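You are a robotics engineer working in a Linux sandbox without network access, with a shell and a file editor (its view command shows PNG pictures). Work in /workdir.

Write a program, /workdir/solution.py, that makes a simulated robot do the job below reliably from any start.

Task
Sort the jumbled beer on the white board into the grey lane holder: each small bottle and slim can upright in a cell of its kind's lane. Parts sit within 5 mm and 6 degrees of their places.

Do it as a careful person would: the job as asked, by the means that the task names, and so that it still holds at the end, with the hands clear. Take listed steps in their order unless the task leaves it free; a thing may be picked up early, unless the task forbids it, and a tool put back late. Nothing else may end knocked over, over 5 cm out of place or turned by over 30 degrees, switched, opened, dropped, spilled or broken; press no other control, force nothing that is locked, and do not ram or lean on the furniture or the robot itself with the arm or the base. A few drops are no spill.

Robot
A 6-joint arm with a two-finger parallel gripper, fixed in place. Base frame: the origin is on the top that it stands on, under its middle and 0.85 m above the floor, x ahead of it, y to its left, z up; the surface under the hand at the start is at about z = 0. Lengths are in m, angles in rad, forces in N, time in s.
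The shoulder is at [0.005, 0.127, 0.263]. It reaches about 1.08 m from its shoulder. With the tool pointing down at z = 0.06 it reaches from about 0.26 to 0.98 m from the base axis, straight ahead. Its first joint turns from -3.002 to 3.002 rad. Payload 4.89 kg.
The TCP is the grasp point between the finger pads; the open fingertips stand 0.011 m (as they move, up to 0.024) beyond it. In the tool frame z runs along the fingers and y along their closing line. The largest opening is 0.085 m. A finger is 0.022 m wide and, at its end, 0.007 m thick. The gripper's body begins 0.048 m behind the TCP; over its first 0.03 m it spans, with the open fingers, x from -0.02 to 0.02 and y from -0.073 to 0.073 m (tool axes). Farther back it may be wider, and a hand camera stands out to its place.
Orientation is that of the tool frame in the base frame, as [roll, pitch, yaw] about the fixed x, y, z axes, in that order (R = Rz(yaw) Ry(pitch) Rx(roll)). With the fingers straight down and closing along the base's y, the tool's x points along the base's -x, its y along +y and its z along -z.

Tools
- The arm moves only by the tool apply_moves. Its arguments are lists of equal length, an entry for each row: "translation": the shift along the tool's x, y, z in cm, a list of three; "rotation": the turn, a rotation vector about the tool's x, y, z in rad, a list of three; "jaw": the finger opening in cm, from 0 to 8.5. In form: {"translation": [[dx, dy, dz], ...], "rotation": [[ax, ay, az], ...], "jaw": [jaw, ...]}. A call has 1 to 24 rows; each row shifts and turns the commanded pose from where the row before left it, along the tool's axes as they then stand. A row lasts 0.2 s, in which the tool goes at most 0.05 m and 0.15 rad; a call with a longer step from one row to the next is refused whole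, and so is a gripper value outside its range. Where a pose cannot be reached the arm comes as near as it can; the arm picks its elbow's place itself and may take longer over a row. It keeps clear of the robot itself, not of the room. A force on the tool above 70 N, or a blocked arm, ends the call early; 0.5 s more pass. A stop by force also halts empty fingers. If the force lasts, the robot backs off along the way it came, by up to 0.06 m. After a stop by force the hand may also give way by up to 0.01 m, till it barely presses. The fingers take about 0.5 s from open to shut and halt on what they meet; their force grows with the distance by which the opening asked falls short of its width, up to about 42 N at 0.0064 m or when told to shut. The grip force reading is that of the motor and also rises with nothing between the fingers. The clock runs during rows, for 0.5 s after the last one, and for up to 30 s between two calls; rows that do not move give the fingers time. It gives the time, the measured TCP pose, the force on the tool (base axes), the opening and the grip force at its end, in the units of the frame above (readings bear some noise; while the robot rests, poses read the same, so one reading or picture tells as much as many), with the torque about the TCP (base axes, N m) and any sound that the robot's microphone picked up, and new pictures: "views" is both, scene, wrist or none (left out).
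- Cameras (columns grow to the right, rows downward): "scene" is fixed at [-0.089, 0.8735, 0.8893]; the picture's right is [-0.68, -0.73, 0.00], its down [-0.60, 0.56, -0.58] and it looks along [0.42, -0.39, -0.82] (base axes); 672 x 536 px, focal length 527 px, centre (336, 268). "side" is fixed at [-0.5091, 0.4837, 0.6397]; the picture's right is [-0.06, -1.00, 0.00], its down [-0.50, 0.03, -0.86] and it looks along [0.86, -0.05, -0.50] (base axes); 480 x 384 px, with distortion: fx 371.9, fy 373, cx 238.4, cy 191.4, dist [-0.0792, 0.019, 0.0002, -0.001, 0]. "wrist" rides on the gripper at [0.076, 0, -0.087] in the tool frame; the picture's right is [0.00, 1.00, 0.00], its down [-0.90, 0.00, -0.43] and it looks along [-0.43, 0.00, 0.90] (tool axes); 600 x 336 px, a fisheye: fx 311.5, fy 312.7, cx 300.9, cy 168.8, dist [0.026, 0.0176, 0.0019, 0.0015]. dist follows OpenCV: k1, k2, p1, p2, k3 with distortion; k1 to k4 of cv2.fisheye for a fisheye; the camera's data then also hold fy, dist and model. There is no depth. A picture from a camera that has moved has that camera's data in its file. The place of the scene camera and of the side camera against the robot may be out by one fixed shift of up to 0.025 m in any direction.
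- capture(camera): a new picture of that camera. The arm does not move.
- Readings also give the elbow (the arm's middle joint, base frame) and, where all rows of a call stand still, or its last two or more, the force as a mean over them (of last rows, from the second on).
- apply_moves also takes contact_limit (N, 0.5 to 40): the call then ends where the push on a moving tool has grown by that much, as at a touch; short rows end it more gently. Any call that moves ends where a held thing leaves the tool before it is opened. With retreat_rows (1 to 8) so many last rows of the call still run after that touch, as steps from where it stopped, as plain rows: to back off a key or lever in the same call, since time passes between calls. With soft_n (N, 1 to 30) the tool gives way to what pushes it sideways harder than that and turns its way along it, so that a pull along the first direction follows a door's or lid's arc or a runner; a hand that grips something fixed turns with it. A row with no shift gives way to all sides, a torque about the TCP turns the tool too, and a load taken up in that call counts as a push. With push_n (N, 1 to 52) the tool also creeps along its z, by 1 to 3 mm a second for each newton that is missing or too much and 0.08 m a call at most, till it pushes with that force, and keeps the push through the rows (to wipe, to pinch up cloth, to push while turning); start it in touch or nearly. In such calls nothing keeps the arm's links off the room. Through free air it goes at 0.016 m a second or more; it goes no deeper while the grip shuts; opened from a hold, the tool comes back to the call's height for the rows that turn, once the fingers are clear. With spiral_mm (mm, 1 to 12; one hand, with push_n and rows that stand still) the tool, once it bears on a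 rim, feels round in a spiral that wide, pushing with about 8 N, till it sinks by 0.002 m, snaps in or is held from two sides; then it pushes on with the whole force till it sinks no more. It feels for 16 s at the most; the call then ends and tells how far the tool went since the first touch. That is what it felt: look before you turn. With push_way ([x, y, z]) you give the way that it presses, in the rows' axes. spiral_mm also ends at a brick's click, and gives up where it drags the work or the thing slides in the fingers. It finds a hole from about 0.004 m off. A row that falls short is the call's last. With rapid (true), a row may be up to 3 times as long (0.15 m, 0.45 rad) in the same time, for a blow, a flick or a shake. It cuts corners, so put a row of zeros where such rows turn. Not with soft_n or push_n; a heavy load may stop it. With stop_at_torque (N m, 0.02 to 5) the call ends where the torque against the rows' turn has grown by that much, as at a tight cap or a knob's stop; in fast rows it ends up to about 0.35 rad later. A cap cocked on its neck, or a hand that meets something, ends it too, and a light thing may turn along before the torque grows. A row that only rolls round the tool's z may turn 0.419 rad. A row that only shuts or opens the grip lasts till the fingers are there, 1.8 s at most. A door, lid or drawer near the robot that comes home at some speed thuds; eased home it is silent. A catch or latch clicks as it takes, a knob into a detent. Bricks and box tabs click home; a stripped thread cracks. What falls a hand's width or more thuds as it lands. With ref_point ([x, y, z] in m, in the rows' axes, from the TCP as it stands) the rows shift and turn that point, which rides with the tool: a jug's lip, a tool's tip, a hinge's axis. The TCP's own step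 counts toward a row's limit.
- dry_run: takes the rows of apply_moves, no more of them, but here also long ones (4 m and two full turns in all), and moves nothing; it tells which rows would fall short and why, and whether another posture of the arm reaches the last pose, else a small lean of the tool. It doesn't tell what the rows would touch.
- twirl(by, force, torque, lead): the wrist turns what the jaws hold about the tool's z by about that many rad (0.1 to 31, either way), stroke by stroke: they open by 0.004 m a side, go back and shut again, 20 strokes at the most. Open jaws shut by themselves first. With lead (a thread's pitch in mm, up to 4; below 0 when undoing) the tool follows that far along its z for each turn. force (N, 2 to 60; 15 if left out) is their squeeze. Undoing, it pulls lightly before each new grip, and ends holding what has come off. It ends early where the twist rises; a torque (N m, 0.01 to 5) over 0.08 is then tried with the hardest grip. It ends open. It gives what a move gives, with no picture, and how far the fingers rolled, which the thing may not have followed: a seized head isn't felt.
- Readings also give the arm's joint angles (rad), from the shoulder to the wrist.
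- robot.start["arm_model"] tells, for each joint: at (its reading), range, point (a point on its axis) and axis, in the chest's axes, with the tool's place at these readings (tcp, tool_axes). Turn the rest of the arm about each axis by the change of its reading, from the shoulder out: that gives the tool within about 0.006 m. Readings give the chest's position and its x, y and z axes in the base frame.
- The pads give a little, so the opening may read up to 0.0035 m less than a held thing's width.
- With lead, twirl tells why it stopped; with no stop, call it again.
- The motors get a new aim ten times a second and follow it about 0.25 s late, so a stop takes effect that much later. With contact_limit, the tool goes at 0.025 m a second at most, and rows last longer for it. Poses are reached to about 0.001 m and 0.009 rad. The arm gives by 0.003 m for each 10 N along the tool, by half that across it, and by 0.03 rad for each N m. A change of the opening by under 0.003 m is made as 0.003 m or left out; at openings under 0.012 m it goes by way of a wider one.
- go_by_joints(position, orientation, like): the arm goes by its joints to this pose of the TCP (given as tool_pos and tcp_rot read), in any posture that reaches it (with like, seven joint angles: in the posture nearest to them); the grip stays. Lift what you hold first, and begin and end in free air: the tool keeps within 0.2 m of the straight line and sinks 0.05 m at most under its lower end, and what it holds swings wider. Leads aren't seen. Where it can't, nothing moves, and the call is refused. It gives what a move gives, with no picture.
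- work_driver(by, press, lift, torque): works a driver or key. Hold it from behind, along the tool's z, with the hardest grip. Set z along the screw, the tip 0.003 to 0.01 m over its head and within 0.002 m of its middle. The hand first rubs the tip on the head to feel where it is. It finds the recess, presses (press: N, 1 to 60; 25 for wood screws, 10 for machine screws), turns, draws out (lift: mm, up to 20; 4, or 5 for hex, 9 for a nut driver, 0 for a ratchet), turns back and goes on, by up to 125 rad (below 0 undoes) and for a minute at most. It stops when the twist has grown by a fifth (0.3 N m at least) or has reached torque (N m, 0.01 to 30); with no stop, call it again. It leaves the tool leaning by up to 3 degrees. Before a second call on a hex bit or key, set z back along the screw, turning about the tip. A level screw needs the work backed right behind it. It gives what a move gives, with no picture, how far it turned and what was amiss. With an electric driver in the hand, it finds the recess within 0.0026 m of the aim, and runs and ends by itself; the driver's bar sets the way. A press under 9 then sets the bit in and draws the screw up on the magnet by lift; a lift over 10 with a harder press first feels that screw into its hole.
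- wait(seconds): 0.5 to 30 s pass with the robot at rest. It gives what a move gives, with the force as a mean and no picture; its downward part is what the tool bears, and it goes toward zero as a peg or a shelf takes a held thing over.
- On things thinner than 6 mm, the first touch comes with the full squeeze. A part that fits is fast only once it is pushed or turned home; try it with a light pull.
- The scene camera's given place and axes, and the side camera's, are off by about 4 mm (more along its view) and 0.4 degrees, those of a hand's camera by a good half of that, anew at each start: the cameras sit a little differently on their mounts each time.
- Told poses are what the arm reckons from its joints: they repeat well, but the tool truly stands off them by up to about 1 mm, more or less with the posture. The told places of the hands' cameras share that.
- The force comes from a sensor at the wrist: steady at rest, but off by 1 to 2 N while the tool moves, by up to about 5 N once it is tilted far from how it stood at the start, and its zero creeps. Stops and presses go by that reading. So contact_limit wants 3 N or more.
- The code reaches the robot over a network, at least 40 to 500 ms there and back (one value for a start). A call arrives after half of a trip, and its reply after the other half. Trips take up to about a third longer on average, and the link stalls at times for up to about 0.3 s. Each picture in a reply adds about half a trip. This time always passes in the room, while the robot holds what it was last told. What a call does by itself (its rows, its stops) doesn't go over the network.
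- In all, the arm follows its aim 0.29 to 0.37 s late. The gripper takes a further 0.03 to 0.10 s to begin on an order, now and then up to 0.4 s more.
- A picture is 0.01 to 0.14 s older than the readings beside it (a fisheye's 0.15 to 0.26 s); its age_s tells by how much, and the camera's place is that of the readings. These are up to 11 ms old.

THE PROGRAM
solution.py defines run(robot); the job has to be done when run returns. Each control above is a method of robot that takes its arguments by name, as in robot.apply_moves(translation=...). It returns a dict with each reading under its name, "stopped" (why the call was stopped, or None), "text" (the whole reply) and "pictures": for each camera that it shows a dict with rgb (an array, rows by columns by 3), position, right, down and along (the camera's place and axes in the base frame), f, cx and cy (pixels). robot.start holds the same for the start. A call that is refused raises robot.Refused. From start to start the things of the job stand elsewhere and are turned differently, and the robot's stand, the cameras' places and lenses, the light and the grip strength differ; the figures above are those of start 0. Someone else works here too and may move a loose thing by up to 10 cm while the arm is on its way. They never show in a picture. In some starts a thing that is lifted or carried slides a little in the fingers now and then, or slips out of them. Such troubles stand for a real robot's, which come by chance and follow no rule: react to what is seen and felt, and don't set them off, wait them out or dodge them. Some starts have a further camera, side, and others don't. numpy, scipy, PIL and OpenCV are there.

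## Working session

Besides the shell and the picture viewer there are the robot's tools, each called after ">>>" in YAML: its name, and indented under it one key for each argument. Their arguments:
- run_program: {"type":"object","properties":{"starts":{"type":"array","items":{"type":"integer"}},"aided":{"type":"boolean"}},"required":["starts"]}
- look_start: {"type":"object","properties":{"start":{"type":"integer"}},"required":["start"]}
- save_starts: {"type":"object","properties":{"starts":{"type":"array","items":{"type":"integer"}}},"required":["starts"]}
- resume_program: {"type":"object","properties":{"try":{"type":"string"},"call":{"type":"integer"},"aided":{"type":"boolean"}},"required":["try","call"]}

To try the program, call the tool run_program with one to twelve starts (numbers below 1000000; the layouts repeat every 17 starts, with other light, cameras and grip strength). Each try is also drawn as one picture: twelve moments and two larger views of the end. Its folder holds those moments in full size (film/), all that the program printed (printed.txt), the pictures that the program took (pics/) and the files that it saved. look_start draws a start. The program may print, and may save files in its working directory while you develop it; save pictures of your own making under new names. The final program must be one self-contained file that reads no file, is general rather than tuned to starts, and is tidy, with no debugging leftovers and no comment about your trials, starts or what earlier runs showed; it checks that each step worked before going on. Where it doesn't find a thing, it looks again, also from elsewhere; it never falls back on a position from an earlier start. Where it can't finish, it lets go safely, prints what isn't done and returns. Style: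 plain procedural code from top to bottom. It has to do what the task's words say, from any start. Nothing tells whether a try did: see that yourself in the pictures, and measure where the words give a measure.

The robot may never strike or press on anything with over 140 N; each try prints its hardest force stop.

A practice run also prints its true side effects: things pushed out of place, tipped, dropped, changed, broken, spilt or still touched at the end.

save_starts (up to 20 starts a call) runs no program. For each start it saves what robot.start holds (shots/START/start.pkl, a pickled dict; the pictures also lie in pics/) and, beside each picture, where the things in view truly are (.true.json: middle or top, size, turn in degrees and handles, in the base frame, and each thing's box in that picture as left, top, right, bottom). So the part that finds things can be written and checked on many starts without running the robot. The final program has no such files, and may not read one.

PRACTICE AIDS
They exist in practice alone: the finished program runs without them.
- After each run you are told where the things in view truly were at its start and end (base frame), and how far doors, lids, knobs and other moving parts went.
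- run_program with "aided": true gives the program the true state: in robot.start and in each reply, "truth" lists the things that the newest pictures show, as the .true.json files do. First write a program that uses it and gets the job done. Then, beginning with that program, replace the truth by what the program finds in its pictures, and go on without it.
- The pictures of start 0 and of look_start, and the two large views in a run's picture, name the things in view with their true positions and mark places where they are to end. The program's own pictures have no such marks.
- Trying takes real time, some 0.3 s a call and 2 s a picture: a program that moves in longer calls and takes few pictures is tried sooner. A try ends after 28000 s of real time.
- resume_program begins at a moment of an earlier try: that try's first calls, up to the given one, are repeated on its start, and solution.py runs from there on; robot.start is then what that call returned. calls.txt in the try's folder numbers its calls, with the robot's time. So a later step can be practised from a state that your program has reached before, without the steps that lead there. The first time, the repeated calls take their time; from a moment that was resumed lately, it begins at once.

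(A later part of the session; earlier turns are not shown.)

```bash
cd /workdir && wc -l src/*.py && cat src/a_head.py src/b_geom.py
```

```text
   62 src/a_head.py
  266 src/b_geom.py
  256 src/c_plan.py
  107 src/d1_see.py
   72 src/d2_holder.py
  240 src/d3_items.py
  104 src/e_motion.py
   84 src/f_job.py
 1191 total
"""Sorts the small bottles and slim cans on the board into the cells of the lane holder.

A pose is [x, y, z, heading, roll, pitch] of the TCP; zero angles point the fingers straight down.
An item is a dict with its kind, the middle of its foot and the unit vector from foot to top.
"""
import re

import cv2
import numpy as np
from scipy.ndimage import gaussian_filter1d, maximum_filter
from scipy.optimize import least_squares
from scipy.sparse import coo_matrix
from scipy.sparse.csgraph import dijkstra
from scipy.spatial import cKDTree
from scipy.spatial.transform import Rotation

UP = np.array([0.0, 0.0, 1.0])
OPEN = 0.085

# The things to be sorted.
LENGTH = {"bottle": 0.175, "wheat": 0.134, "lager": 0.134}
RADIUS = {"bottle": 0.0275, "wheat": 0.0265, "lager": 0.0265}
CAP_RADIUS = 0.0145
HULLS = {"bottle": [(0.0275, 0.128), (0.016, 0.175)], "wheat": [(0.0265, 0.134)], "lager": [(0.0265, 0.134)]}

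# The holder and the rack, measured from the middle of the holder (x to the back, y to the left).
LANES = {"lager": -0.134, "wheat": 0.0, "bottle": 0.134}
CELLS = [(kind, x, y + side) for kind, y in LANES.items() for x in (-0.064, 0.0, 0.064)
         for side in (-0.0316, 0.0316) if kind != "bottle" or x < 0.03]
BOARD_Z, CELL_Z, DIVIDER_Z, WALL_Z = 0.009, 0.013, 0.019, 0.0316
BOARD = (-0.1265, 0.25, -0.391, 0.386)
HOLDER = (-0.1215, 0.1035, -0.204, 0.204)

# Obstacles: the frame that they stand in and boxes (from and to in x, y and z).
FLOORS = ("rack", np.array([[-0.60, 0.40, -1.20, 0.42, -0.10, 0.0], [*BOARD, -0.10, BOARD_Z]]))
TRAY = ("holder", np.array([
    [*HOLDER, -0.10, 0.022],                         # dividers
    [-0.1215, -0.091, -0.204, 0.204, -0.10, 0.046],  # label rail
    [0.092, 0.1035, -0.204, 0.204, -0.10, 0.034],    # back wall
    [0.036, 0.1035, 0.06, 0.204, -0.10, 0.034],      # stop of the bottles' lane
    *[[-0.1, 0.1, y - 0.0075, y + 0.0075, -0.10, 0.034] for y in (-0.198, -0.067, 0.067, 0.198)],
]))
RACK = ("rack", np.array([
    [0.2435, 0.2565, -0.391, 0.386, -0.10, 0.03],    # batten
    [0.3735, 1.00, -1.20, 1.00, -0.10, 1.50],        # back wall
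    [0.345, 1.00, -1.20, 1.00, 0.39, 0.60],          # beam on the back wall
    [-0.04, 0.40, 0.416, 0.448, 0.134, 0.158],       # cross bar
    [-0.1265, -0.04, 0.409, 0.50, -0.10, 1.50],      # upright
    [-0.28, -0.1265, 0.385, 0.60, -0.10, 0.60],      # goods that hang on it
    [0.04, 0.40, -1.20, -0.436, -0.10, 0.31],        # stock beside the board
    [-0.13, 0.04, -1.20, -0.49, -0.10, 0.18],
]))
STAND = ("base", np.array([[-0.125, 0.155, -0.125, 0.125, -0.10, 0.10], [-0.015, 0.135, -0.075, 0.075, 0.0, 0.34]]))
ALL_ITEMS = ("rack", np.array([[-0.15, 0.37, -0.43, 0.42, 0.0, 0.19]]))
FIXTURES = [FLOORS, TRAY, RACK, STAND]
SHOULDER = np.array([0.06, 0.0, 0.263])

# What is known so far about the room, the arm and the hand camera.
room = {}
arm = {}


# ---------------------------------------------------------------- geometry

def unit(v):
    return v / (np.linalg.norm(v, axis=-1, keepdims=True) + 1e-12)


def turn_by(angle):
    return Rotation.from_rotvec(angle * UP).as_matrix()


def to_base(points, frame="rack"):
    origin, turn = room[frame]
    return np.asarray(points, float) @ turn.T + origin


def to_local(points, frame="rack"):
    origin, turn = room[frame]
    return (np.asarray(points, float) - origin) @ turn


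def within(box, q, margin=0.0):
    x, y = q[..., 0], q[..., 1]
    return (x > box[0] - margin) & (x < box[1] + margin) & (y > box[2] - margin) & (y < box[3] + margin)


def grid(box, step):
    xs, ys = np.arange(box[0], box[1], step), np.arange(box[2], box[3], step)
    return np.stack(np.broadcast_arrays(xs[:, None], ys[None], 0.0), -1)


def floor_under(points):
    return np.where(within(HOLDER, to_local(points, "holder")), CELL_Z, np.where(within(BOARD, to_local(points)), BOARD_Z, 0.0))


def cell_foot(index):
    return to_base([*CELLS[index][1:], CELL_Z], "holder")


def along(item, share):
    return item["foot"] + share * LENGTH[item["kind"]] * item["axis"]


def lean(item):
    return float(np.arccos(np.clip(item["axis"][2], -1, 1)))


def cell_of(item):
    """The cell that the item stands in, or None."""
    for index in range(len(CELLS)):
        off = item["foot"] - cell_foot(index)
        if np.hypot(off[0], off[1]) < 0.0055 and abs(off[2]) < 0.004 and lean(item) < 0.07:
            return index
    return None


def is_sorted(item):
    index = cell_of(item)
    return index is not None and CELLS[index][0] == item["kind"]


def axes_of(pose):
    return Rotation.from_euler("ZXY", pose[..., 3:] + [0, 0, np.pi]).as_matrix()


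def pose_of(position, axes, heading=None):
    """The pose for these tool axes; its heading is the one nearest to the given one, or that the wrist can take."""
    pose = np.concatenate([position, Rotation.from_matrix(axes * [-1, 1, -1]).as_euler("ZXY")], -1)
    if heading is None:
        joints = arm_posture(pose)[0]
        heading = joints[..., 0] - joints[..., 5]
    pose[..., 3] += 2 * np.pi * np.round((heading - pose[..., 3]) / (2 * np.pi))
    return pose


def shifted(pose, shift):
    return pose + np.concatenate([shift, np.zeros_like(shift)], -1)


def arm_posture(pose):
    """Joint angles, how far the arm is stretched (cosine of the elbow's bend) and points along its links."""
    axes = axes_of(pose)
    tool = axes[..., 2]
    wrist = pose[..., :3] - 0.2421 * tool - SHOULDER
    span = np.maximum(np.hypot(wrist[..., 0], wrist[..., 1]), 0.135)
    q1 = np.arctan2(wrist[..., 1], wrist[..., 0]) - np.arcsin(0.134 / span)
    out = np.stack([np.cos(q1), np.sin(q1), 0 * q1], -1)
    side = np.cross(UP, out)
    q5 = np.arccos(np.clip((tool * side).sum(-1), -1, 1))
    swing = np.arctan2(-(tool * out).sum(-1), -tool[..., 2])
    link = np.cos(swing)[..., None] * out - np.sin(swing)[..., None] * UP
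    knee = wrist - 0.1 * link
    far, high = (knee * out).sum(-1), knee[..., 2]
    stretch = (far ** 2 + high ** 2 - 0.425 ** 2 - 0.392 ** 2) / (2 * 0.425 * 0.392)
    q3 = np.arccos(np.clip(stretch, -1, 1))
    q2 = np.arctan2(far, high) - np.arctan2(0.392 * np.sin(q3), 0.425 + 0.392 * np.cos(q3))
    q6 = np.arctan2((axes[..., 0] * np.cross(link, tool)).sum(-1), -(axes[..., 0] * link).sum(-1))
    elbow = 0.425 * (np.sin(q2)[..., None] * out + np.cos(q2)[..., None] * UP)
    forearm_end = knee - 0.127 * side
    points = [wrist + 0.04 * tool, wrist, knee + 0.05 * link, knee, knee - 0.06 * side, forearm_end]
    points += [forearm_end + share * (elbow - forearm_end) for share in (0.17, 0.34, 0.5)]
    return np.stack([q1, q2, q3, q2 + q3 - swing, q5, q6], -1), stretch, np.stack(points, -2) + SHOULDER


def in_reach(poses):
    """Whether the arm takes these poses within its joints' ranges and clear of itself."""
    joints, stretch, _ = arm_posture(poses)
    q1, q2, q3, q4, q5, q6 = joints.T
    least_q2 = np.interp(q1, [0.35, 0.45, 0.55, 0.65, 0.85, 1.2, 1.45, 1.75],
                         [-0.85, -0.70, -0.40, -0.33, -0.27, -0.25, -0.17, -0.04])
    fine = (stretch < 0.9) & (q3 < 2.75) & (q2 > least_q2) & (q4 < 3.85) & (q4 > 0.0) & (np.abs(q5 - np.pi / 2) < 1.1)
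    fine &= (np.abs(q6) < 2.98) & (np.abs(q1 - q6 - poses[:, 3]) < 2.0)
    for pose in room["shunned"]:
        fine &= np.abs((poses - pose) / [0.03, 0.03, 0.03, 0.4, 0.2, 0.1]).max(1) > 1
    return fine


def hand_balls(width):
    """Balls (x, y, z, radius in the tool frame) that cover the hand at this opening."""
    half = width / 2
    ahead = np.sqrt(0.0575 ** 2 - (half - 0.0057) ** 2) - 0.044
    finger = [(x, half + 0.004, ahead + z, 0.004) for x in (-0.0075, 0.0075) for z in (0.0075, -0.002, -0.011, -0.02)]
    for side in (-1, 1):
        finger += [(side * 0.006, half + 0.011, ahead - 0.024, 0.006), (side * 0.006, half + 0.0255, ahead - 0.04, 0.0085),
                   (side * 0.013, half + 0.0075, ahead - 0.0335, 0.007), (side * 0.012, half / 2 + 0.01, ahead / 2 - 0.0555, 0.008)]
    finger += [(0, half + 0.018, -0.06, 0.015), (0, 0.053, -0.08, 0.018), (0, 0.028, -0.068, 0.02), (0, 0.02, -0.095, 0.032)]
    body = [(0, 0, -0.068, 0.02), (0, 0, -0.118, 0.04), (0, 0, -0.145, 0.041), (0, 0, -0.175, 0.043),
            (-0.04, 0, -0.125, 0.02), (0.08, 0, -0.097, 0.028), (0.05, 0, -0.115, 0.022)]
    return np.concatenate([finger, np.array(finger) * [1, -1, 1, 1], body])


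def carried(item, pose):
    """The item as seen from the tool at this pose."""
    axes = axes_of(pose)
    return dict(item, foot=(item["foot"] - pose[:3]) @ axes, axis=item["axis"] @ axes)


def placed(load, pose):
    axes = axes_of(pose)
    return dict(load, foot=pose[:3] + axes @ load["foot"], axis=axes @ load["axis"])


def cross_axes(axis):
    first = unit(np.cross(axis, UP if abs(axis[2]) < 0.7 else [0.0, 1.0, 0.0]))
    return first, np.cross(axis, first)


def item_balls(item):
    radius, length = RADIUS[item["kind"]], LENGTH[item["kind"]]
    first, second = cross_axes(item["axis"])
    rim = [(radius - 0.007) * (np.cos(t) * first + np.sin(t) * second) for t in np.arange(6) * np.pi / 3]
    balls = [(*(item["foot"] + h * item["axis"]), radius) for h in np.linspace(0.026, 0.108, 6)]
    balls += [(*(item["foot"] + 0.007 * item["axis"] + out), 0.007) for out in rim]
    if item["kind"] == "bottle":
        balls += [(*(item["foot"] + h * item["axis"]), 0.016) for h in (0.14, 0.162)]
    else:
        balls += [(*(item["foot"] + (length - 0.007) * item["axis"] + out), 0.007) for out in rim]
    return np.array(balls)


def box_distance(points, obstacles):
    nearest = np.full(points.shape[:-1], 1.0, np.float32)
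    for frame, boxes in obstacles:
        local = np.ascontiguousarray(np.moveaxis(to_local(points, frame), -1, 0), np.float32)
        for box in boxes.astype(np.float32):
            x, y, z = (np.maximum(box[2 * i] - local[i], local[i] - box[2 * i + 1]) for i in range(3))
            outside = np.sqrt(np.maximum(x, 0) ** 2 + np.maximum(y, 0) ** 2 + np.maximum(z, 0) ** 2)
            nearest = np.minimum(nearest, outside + np.minimum(np.maximum(np.maximum(x, y), z), 0))
    return nearest


def item_distance(points, item):
    offset = points - item["foot"].astype(np.float32)
    height = offset @ item["axis"].astype(np.float32)
    out = np.sqrt(np.maximum(np.einsum("...i,...i", offset, offset) - height ** 2, 0))
    nearest = 1.0
    for radius, top in HULLS[item["kind"]]:
        a, b = out - radius, np.maximum(-height, height - top)
        nearest = np.minimum(nearest, np.hypot(np.maximum(a, 0), np.maximum(b, 0)) + np.minimum(np.maximum(a, b), 0))
    return nearest


def clearance(poses, balls, items, obstacles=FIXTURES):
    """For each pose the least distance of the balls and the arm from the items and the obstacles; -1 where out of reach."""
    least = np.full(len(poses), -1.0)
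    fine = in_reach(poses)
    if fine.any():
        poses = poses[fine]
        links = arm_posture(poses)[2]
        centres = poses[:, None, :3] + balls[:, :3] @ axes_of(poses).transpose(0, 2, 1)
        centres = np.concatenate([centres, links], 1).astype(np.float32)
        gap = box_distance(centres, obstacles)
        for item in items:
            near = np.linalg.norm(centres - along(item, 0.5).astype(np.float32), axis=-1) < 0.18
            gap[near] = np.minimum(gap[near], item_distance(centres[near], item))
        least[fine] = (gap - np.append(balls[:, 3], np.full(links.shape[1], 0.05))).min(1)
    return least


def line(start, end, step=0.012):
    count = int(max(np.linalg.norm((end - start)[:3]) / step, np.linalg.norm((end - start)[3:]) / (6 * step))) + 2
    return np.linspace(start, end, count)


def lowest(poses, balls):
    return poses[:, 2] + (axes_of(poses)[:, 2] @ balls[:, :3].T - balls[:, 3]).min(1)


def find_route(start, goal, balls, items, levels, obstacles=FIXTURES):
    """Corner poses of a free way from start to goal that keeps the lowest point as low as the levels allow, or None."""
    spots = to_base(grid((-0.36, 0.36, -0.39, 0.40), 0.03)).reshape(-1, 3)[:, :2]
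    detour = np.linalg.norm(spots - start[:2], axis=1) + np.linalg.norm(spots - goal[:2], axis=1)
    spots = np.concatenate([[start[:2], goal[:2]], spots[detour < np.linalg.norm(goal[:2] - start[:2]) + 0.3]])
    behind, ahead = np.linalg.norm(spots - start[:2], axis=1), np.linalg.norm(spots - goal[:2], axis=1)
    share = np.append([0, 1], behind[2:] / (behind[2:] + ahead[2:] + 1e-9))
    flat = np.column_stack([spots, 0 * share, start[3:] + share[:, None] * (goal - start)[3:]])
    flat[:, 2] -= lowest(flat, balls)
    nodes = np.concatenate([shifted(flat, level * UP) for level in levels] + [[start, goal]])
    first, last = len(nodes) - 2, len(nodes) - 1

    def effort(poses, gaps):
        aloft = np.maximum(lowest(poses, balls) - levels[0], 0)
        return 1 + 25 * aloft + 150 * np.maximum(0.03 - gaps, 0) + 2 * ~within((-0.1, 0.33, -0.36, 0.33), to_local(poses[:, :3]))

    def spread(a, b):
        return np.linalg.norm((a - b)[..., :3], axis=-1) + 0.02 * np.linalg.norm((a - b)[..., 3:], axis=-1) + 1e-4

    gaps = clearance(nodes, balls, items, obstacles)
    index = np.arange(len(nodes))
    column = (index % len(flat) < 2) | (index >= first)
    usable = (gaps > np.where(column, min(0.004, gaps[first] - 0.001, gaps[last] - 0.001), 0.014)) & (gaps > -1)
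    places = np.column_stack([nodes[:first, :2], index[:first] // len(flat) * 0.03])
    pairs = cKDTree(places).query_pairs(0.044, output_type="ndarray")
    ends = [(first + end, level * len(flat) + end) for end in (0, 1) for level in range(len(levels))]
    pairs = np.concatenate([pairs, ends, [(first, last)]])
    pairs = pairs[usable[pairs].all(1)]
    rate = effort(nodes, gaps)
    costs = spread(nodes[pairs[:, 0]], nodes[pairs[:, 1]]) * rate[pairs].mean(1)
    costs[pairs.min(1) >= first] *= 3
    for _ in range(60):
        graph = coo_matrix((costs, pairs.T), (len(nodes),) * 2)
        total, before = dijkstra(graph, directed=False, indices=first, return_predecessors=True)
        if not np.isfinite(total[last]):
            return None
        chain = [last]
        while chain[0] != first:
            chain.insert(0, before[chain[0]])
        corners, at = [start], 0
        while at < len(chain) - 1:
            for to in range(len(chain) - 1, at, -1):
                poses = line(nodes[chain[at]], nodes[chain[to]])
                seen = clearance(poses, balls, items, obstacles)
                cost = spread(poses[0], poses[-1]) * effort(poses, seen).mean()
                if (seen.min() > min(0.02, gaps[chain[at:to + 1]].min() - 0.002)
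                        and (to == at + 1 or cost < total[chain[to]] - total[chain[at]] + 0.03)):
                    break
            else:
                break
            corners.append(nodes[chain[to]])
            at = to
        if at == len(chain) - 1:
            return corners
        keep = ~np.isin(pairs, chain[at:at + 2]).all(1)
        pairs, costs = pairs[keep], costs[keep]
    return None
```

```bash
cd /workdir && cat src/c_plan.py
```

```text
# ---------------------------------------------------------------- planning

HEADINGS = np.arange(24) * np.pi / 12
CARRY_LEVELS = (0.05, 0.085, 0.125, 0.168, 0.21)
TRAVEL_LEVELS = (0.225, 0.27, 0.33)
RELEASE = 0.011
MOST_TRIES = 8


def raised(poses, balls, level):
    return shifted(poses, np.maximum(level - lowest(poses, balls), 0)[:, None] * UP)


def backed_off(poses, back, rise):
    """The poses after a retreat by rise: the first part along back, the rest straight up."""
    return shifted(poses, min(rise, 0.1) * back + max(rise - 0.1, 0) * UP)


def shaft_clearance(poses, back, width, items):
    """The clearance of the empty hand at these poses and on its way back from them to over all items."""
    balls = hand_balls(width)
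    gaps = clearance(poses, balls, items)
    for rise in (0.012, 0.025, 0.045, 0.07, 0.1, 0.135, 0.17, 0.2):
        higher = backed_off(poses, back, rise)
        rows = (gaps > 0) & (higher[:, 2] < 0.265)
        if rows.any():
            gaps[rows] = np.minimum(gaps[rows], clearance(higher[rows], balls, items))
    return gaps


def tightness(gaps):
    return np.where(gaps > 0.003, 400 * np.maximum(0.01 - gaps, 0) + 20 * np.maximum(0.03 - gaps, 0), np.inf)


def grasp_pose(item, grasp, heading=None):
    """The tool pose of a grasp, which gives a line to close along, a pitch against the item's axis and a height on it."""
    across = unit(grasp["across"] - (grasp["across"] @ item["axis"]) * item["axis"])
    frame = np.column_stack([np.cross(across, item["axis"]), across, item["axis"]])
    point = item["foot"] + grasp["height"] * item["axis"] + grasp["shallow"] * grasp["back"]
    return pose_of(point, frame @ Rotation.from_euler("y", np.pi + grasp["pitch"]).as_matrix(), heading)


def top_grasps(item):
    bottle, grasps = item["kind"] == "bottle", []
    width = 2 * (CAP_RADIUS if bottle else RADIUS[item["kind"]])
    for heading in HEADINGS:
        for pitch in (0, -0.1, 0.1, -0.2, 0.2, -0.35, 0.35, -0.5, 0.5, -0.7, 0.7):
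            for depth in (0.004, -0.005) if bottle else (0.011 + 0.008 * abs(pitch),):
                grasps.append(dict(across=np.array([-np.sin(heading), np.cos(heading), 0]), back=UP, pitch=pitch, shallow=0.0,
                                   height=LENGTH[item["kind"]] - depth, width=width, opening=width + (0.026 if bottle else 0.02),
                                   cost=4 * abs(pitch) + 1.5 * (depth < 0)))
    return grasps


def side_grasps(item):
    width, grasps = 2 * RADIUS[item["kind"]], []
    for roll in (0, -0.2, 0.2, -0.35, 0.35):
        level = unit(np.cross(UP, item["axis"]))
        across = np.cos(roll) * level + np.sin(roll) * np.cross(item["axis"], level)
        for side in (-1, 1):
            for slant in (0.7, 0.5, 0.3, 0.1, -0.1):
                for height in (0.075,) if item["kind"] == "bottle" else (0.1, 0.08, 0.06):
                    for room_left in (0.024, 0.013):
                        grasps.append(dict(across=side * across, back=np.cross(item["axis"], across), pitch=side * (slant - np.pi / 2),
                                           shallow=0.005 + 0.022 * abs(roll), height=height, width=width, opening=width + room_left,
                                           cost=abs(slant - 0.5) + 12 * abs(height - 0.08) + 3 * abs(roll) + (room_left < 0.02)))
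    return grasps


def find_grasps(item, others):
    """The ways to take hold of the item that leave room for the hand, cheapest first."""
    lying = lean(item) > 0.8
    grasps = side_grasps(item) if lying else top_grasps(item)
    poses = np.array([grasp_pose(item, grasp) for grasp in grasps])
    costs, openings, backs = (np.array([grasp[key] for grasp in grasps], float) for key in ("cost", "opening", "back"))
    for opening in set(openings):
        rows = openings == opening
        costs[rows] += tightness(shaft_clearance(poses[rows], backs[rows], opening, others + [item] * lying))
    return [dict(grasps[i], pose=poses[i], cost=costs[i]) for i in np.argsort(costs) if np.isfinite(costs[i])]


def free_cells(kind, others):
    """The empty cells of a lane as (cost, foot); cheap are those that leave the other cells and lying items in reach."""
    cells = []
    for index, (lane, x, y) in enumerate(CELLS):
        foot = cell_foot(index)
        probe = (foot + np.outer([0.01, 0.05, 0.09, 0.13], UP)).astype(np.float32)
        if lane == kind and all(item_distance(probe, other).min() > RADIUS[kind] + 0.002 for other in others):
            hinders = sum(max(0, 0.1 - np.linalg.norm((along(other, 1.5) - foot)[:2])) for other in others if lean(other) > 0.8)
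            cells.append((40 * x + 25 * abs(y) + 60 * hinders, foot))
    return [(cost - min(cost for cost, _ in cells), foot) for cost, foot in cells]


def free_spots(item, others):
    """Roomy places on the board where an item can stand for a while, as (cost, foot)."""
    local = grid((BOARD[0] + 0.05, BOARD[1] - 0.05, BOARD[2] + 0.06, BOARD[3] - 0.05), 0.015).reshape(-1, 3) + BOARD_Z * UP
    feet = to_base(local)
    gaps = box_distance(feet, [TRAY, RACK, STAND])
    for other in others:
        gaps = np.minimum(gaps, item_distance((feet + 0.03 * UP).astype(np.float32), other))
    costs = 40 * np.maximum(0.07 - gaps, 0) + 5 * np.linalg.norm(feet - along(item, 0.5), axis=1) + 10 * (local[:, 0] - 0.17) ** 2
    costs[(gaps < 0.045) | ~in_reach(np.column_stack([feet + 0.25 * UP, 0 * feet]))] = np.inf
    spots = []
    while len(spots) < 12 and np.isfinite(costs.min()):
        best = costs.argmin()
        spots.append((costs[best], feet[best]))
        costs[np.linalg.norm(feet - feet[best], axis=1) < 0.06] = np.inf
    return spots


def setting_pose(load, foot, heading):
    """The tool pose with this heading at which the load stands upright on foot."""
    pose = np.zeros(np.shape(heading) + (6,))
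    pose[..., 3], pose[..., 4], pose[..., 5] = heading, np.arcsin(load["axis"][1]), np.arctan2(load["axis"][0], -load["axis"][2])
    pose[..., :3] = foot - axes_of(pose) @ load["foot"]
    return pose


def find_settings(load, width, places, others):
    """The ways to stand the load on one of the places that leave room for the hand."""
    headings = np.arange(-12, 24) * np.pi / 12 + np.arctan2(*room["holder"][1][1::-1, 0])
    poses = np.concatenate([setting_pose(load, foot, headings) for _, foot in places])
    costs = np.repeat([cost for cost, _ in places], len(headings))
    costs = costs + tightness(shaft_clearance(poses, UP, width + RELEASE, others))
    return [dict(pose=poses[i], foot=places[i // len(headings)][1], cost=costs[i]) for i in np.nonzero(np.isfinite(costs))[0]]


def find_layings(load, grasp, places, others):
    """The ways to lay a lying load down again on one of the places, so that it is easy to stand up from there."""
    item, ways = placed(load, grasp["pose"]), []
    for cost, foot in places:
        for turn in np.arange(-11, 12) * np.pi / 12:
            pose = grasp["pose"] + [0, 0, 0, turn, 0, 0]
            pose[:3] += foot + RADIUS[item["kind"]] * UP - along(placed(load, pose), 0.5)
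            axis = axes_of(pose) @ load["axis"]
            retake = pose_of(foot + 0.033 * UP, axes_of(np.array([0, 0, 0, np.arctan2(axis[1], axis[0]), 0, 0.6])))
            ways.append(dict(pose=pose, retake=retake, foot=placed(load, pose)["foot"], cost=cost))
    poses, retakes = (np.array([way[key] for way in ways]) for key in ("pose", "retake"))
    costs = tightness(clearance(poses, item_balls(load), others, [TRAY, RACK, STAND]))
    costs += tightness(shaft_clearance(poses, UP, grasp["width"] + RELEASE, others)) + tightness(shaft_clearance(retakes, UP, 0.077, others))
    return [dict(way, cost=way["cost"] + cost) for way, cost in zip(ways, costs) if np.isfinite(cost)]


def find_carry(start, goal, load, width, others):
    """Corner poses from where the load rests to just over the goal, or None."""
    balls = np.concatenate([hand_balls(width), item_balls(load)])
    clear = shifted(start, 0.012 * UP)
    ways, in_holder = [], within(HOLDER, to_local(along(placed(load, start), 0.3), "holder"))
    for aside in [np.zeros(3)] + [0.03 * np.array([np.cos(t), np.sin(t), 0]) for t in HEADINGS[::3]]:
        lifted = raised(shifted(clear, aside)[None], balls, CARRY_LEVELS[0] + 0.03 * aside.any())[0]
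        way = [clear, shifted(clear, aside), lifted] if aside.any() else [lifted]
        gaps = clearance(np.concatenate([line(a, b) for a, b in zip([clear] + way, way)]), balls, others, [TRAY, RACK, STAND])
        ways.append((min(gaps.min(), 0.005) + 0.3 * min(gaps.mean(), 0.015) - 0.001 * aside.any(), way))
        if gaps.min() > 0.005 or in_holder:
            break
    way = max(ways, key=lambda entry: entry[0])[1]
    route = find_route(way[-1], raised(goal[None], balls, CARRY_LEVELS[0])[0], balls, others, CARRY_LEVELS)
    return route and way + route[1:]


def plan_move(item, grasps, places, others, worst, lay=False):
    """The cheapest way found to bring the item to one of the places; None if there is none within the worst cost."""
    options, settings, counts = [], {}, {}
    for grasp in grasps if places else []:
        key = (round(grasp["pitch"], 2), grasp["height"], lay and id(grasp))
        counts[key] = counts.get(key, 0) + 1
        if grasp["cost"] < worst and counts[key] <= 3 and (key in settings or len(settings) < 10):
            load = carried(item, grasp["pose"])
            if key not in settings:
                settings[key] = find_layings(load, grasp, places, others) if lay else find_settings(load, grasp["width"], places, others)
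            options += [(grasp["cost"] + setting["cost"] + 0.15 * abs(setting["pose"][3] - grasp["pose"][3]), grasp, setting, load)
                        for setting in settings[key]]
    failed = []
    for cost, grasp, setting, load in sorted(options, key=lambda option: option[0]):
        both = np.append(grasp["pose"], setting["pose"])
        if cost > worst or len(failed) >= 5:
            break
        if all(np.abs((both - other) / np.tile([0.05, 0.05, 0.05, 0.9, 0.3, 0.3], 2)).max() > 1 for other in failed):
            if not lay:
                setting = dict(setting, pose=setting_pose(load, setting["foot"], setting["pose"][3]))
            carry = find_carry(grasp["pose"], setting["pose"], load, grasp["width"], others)
            cost += 50 * max(lowest(np.array(carry), item_balls(load)).max() - 0.07, 0) if carry else np.inf
            if cost <= worst:
                return dict(item=item, grasp=grasp, setting=setting, carry=carry, cost=cost, lay=lay)
            failed.append(both)
    return None


def all_but(*left_out):
    return [item for item in room["items"] if not any(item is other for other in left_out)]


def plan_sorting(loose):
    """A plan for the item that is best dealt with next: into a cell, or first upright onto a free spot. Else None."""
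    lying = [along(item, 1.0) for item in loose if lean(item) > 0.8]

    def urgency(item):
        hinders = min([np.linalg.norm(along(item, 0.5) - top) for top in lying], default=0)
        return item.get("tries", 0) // 2, not item.get("stood"), lean(item) < 0.8, hinders

    grasps = {}
    for worst in (4, 6, 9, 40):
        for item in sorted(loose, key=urgency):
            others = all_but(item)
            if id(item) not in grasps:
                grasps[id(item)] = find_grasps(item, others)
            standing = lean(item) < 0.8
            plan = standing and plan_move(item, grasps[id(item)], free_cells(item["kind"], others), others, worst)
            if not plan and (lean(item) > 0.07 or worst > 4 and not item.get("stood")):
                plan = plan_move(item, grasps[id(item)], free_spots(item, others), others, worst)
            if not plan and worst > 9 and not standing:
                plan = plan_move(item, grasps[id(item)], free_spots(item, others), others, worst, lay=True)
            if plan:
                return plan
    return None


def plan_clearing(stuck):
    """A plan that sets aside one of the standing items which leave the hand no room at a stuck one. Else None."""
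    for item in stuck:
        near = sorted(all_but(item), key=lambda other: item_distance(np.array([along(other, 0.5), along(other, 0.9)]), item).min())
        blockers = [other for other in near if lean(other) < 0.8 and other.get("tries", 0) < MOST_TRIES][:8]
        for other in blockers[::-1]:
            fewer = [blocker for blocker in blockers if blocker is not other]
            if any(grasp["cost"] < 6 for grasp in find_grasps(item, all_but(item, *fewer))):
                blockers = fewer
        for blocker in blockers if find_grasps(item, all_but(item, *blockers)) else []:
            others = all_but(blocker)
            spots = [(cost, foot) for cost, foot in free_spots(blocker, others) if np.linalg.norm(foot - along(item, 0.5)) > 0.15]
            plan = plan_move(blocker, find_grasps(blocker, others), spots, others, 40)
            if plan:
                return dict(plan, aside=True)
    return None


def plan_next():
    loose = [item for item in room["items"] if not is_sorted(item) and item.get("tries", 0) < MOST_TRIES]
    first = [item for item in loose if not item.get("aside")]
    return plan_sorting(first) or plan_clearing(first) or plan_sorting([item for item in loose if item.get("aside")])


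def find_travel(start, goal):
    """Corner poses that take the empty hand over all items to the goal, if need be with its fingers straight down between."""
    balls, middle = hand_balls(OPEN), to_base([0.12, 0.0, 0.33])
    plumb = [np.array([*pose[:2], max(pose[2], 0.28), pose[3], 0, 0]) for pose in (start, goal)]
    central = [np.array([*middle, *pose[3:]]) for pose in (start, goal)]
    for stops in ([], plumb[:1], plumb[1:], plumb, central, [central[0], np.array([*middle, 0.8, 0, 0]), central[1]]):
        route = [start]
        for stop in stops + [goal]:
            leg = route and find_route(route[-1], stop, balls, [], TRAVEL_LEVELS, [ALL_ITEMS, RACK, STAND])
            route = leg and route + leg[1:]
        if route:
            return route[1:]
    return None
```

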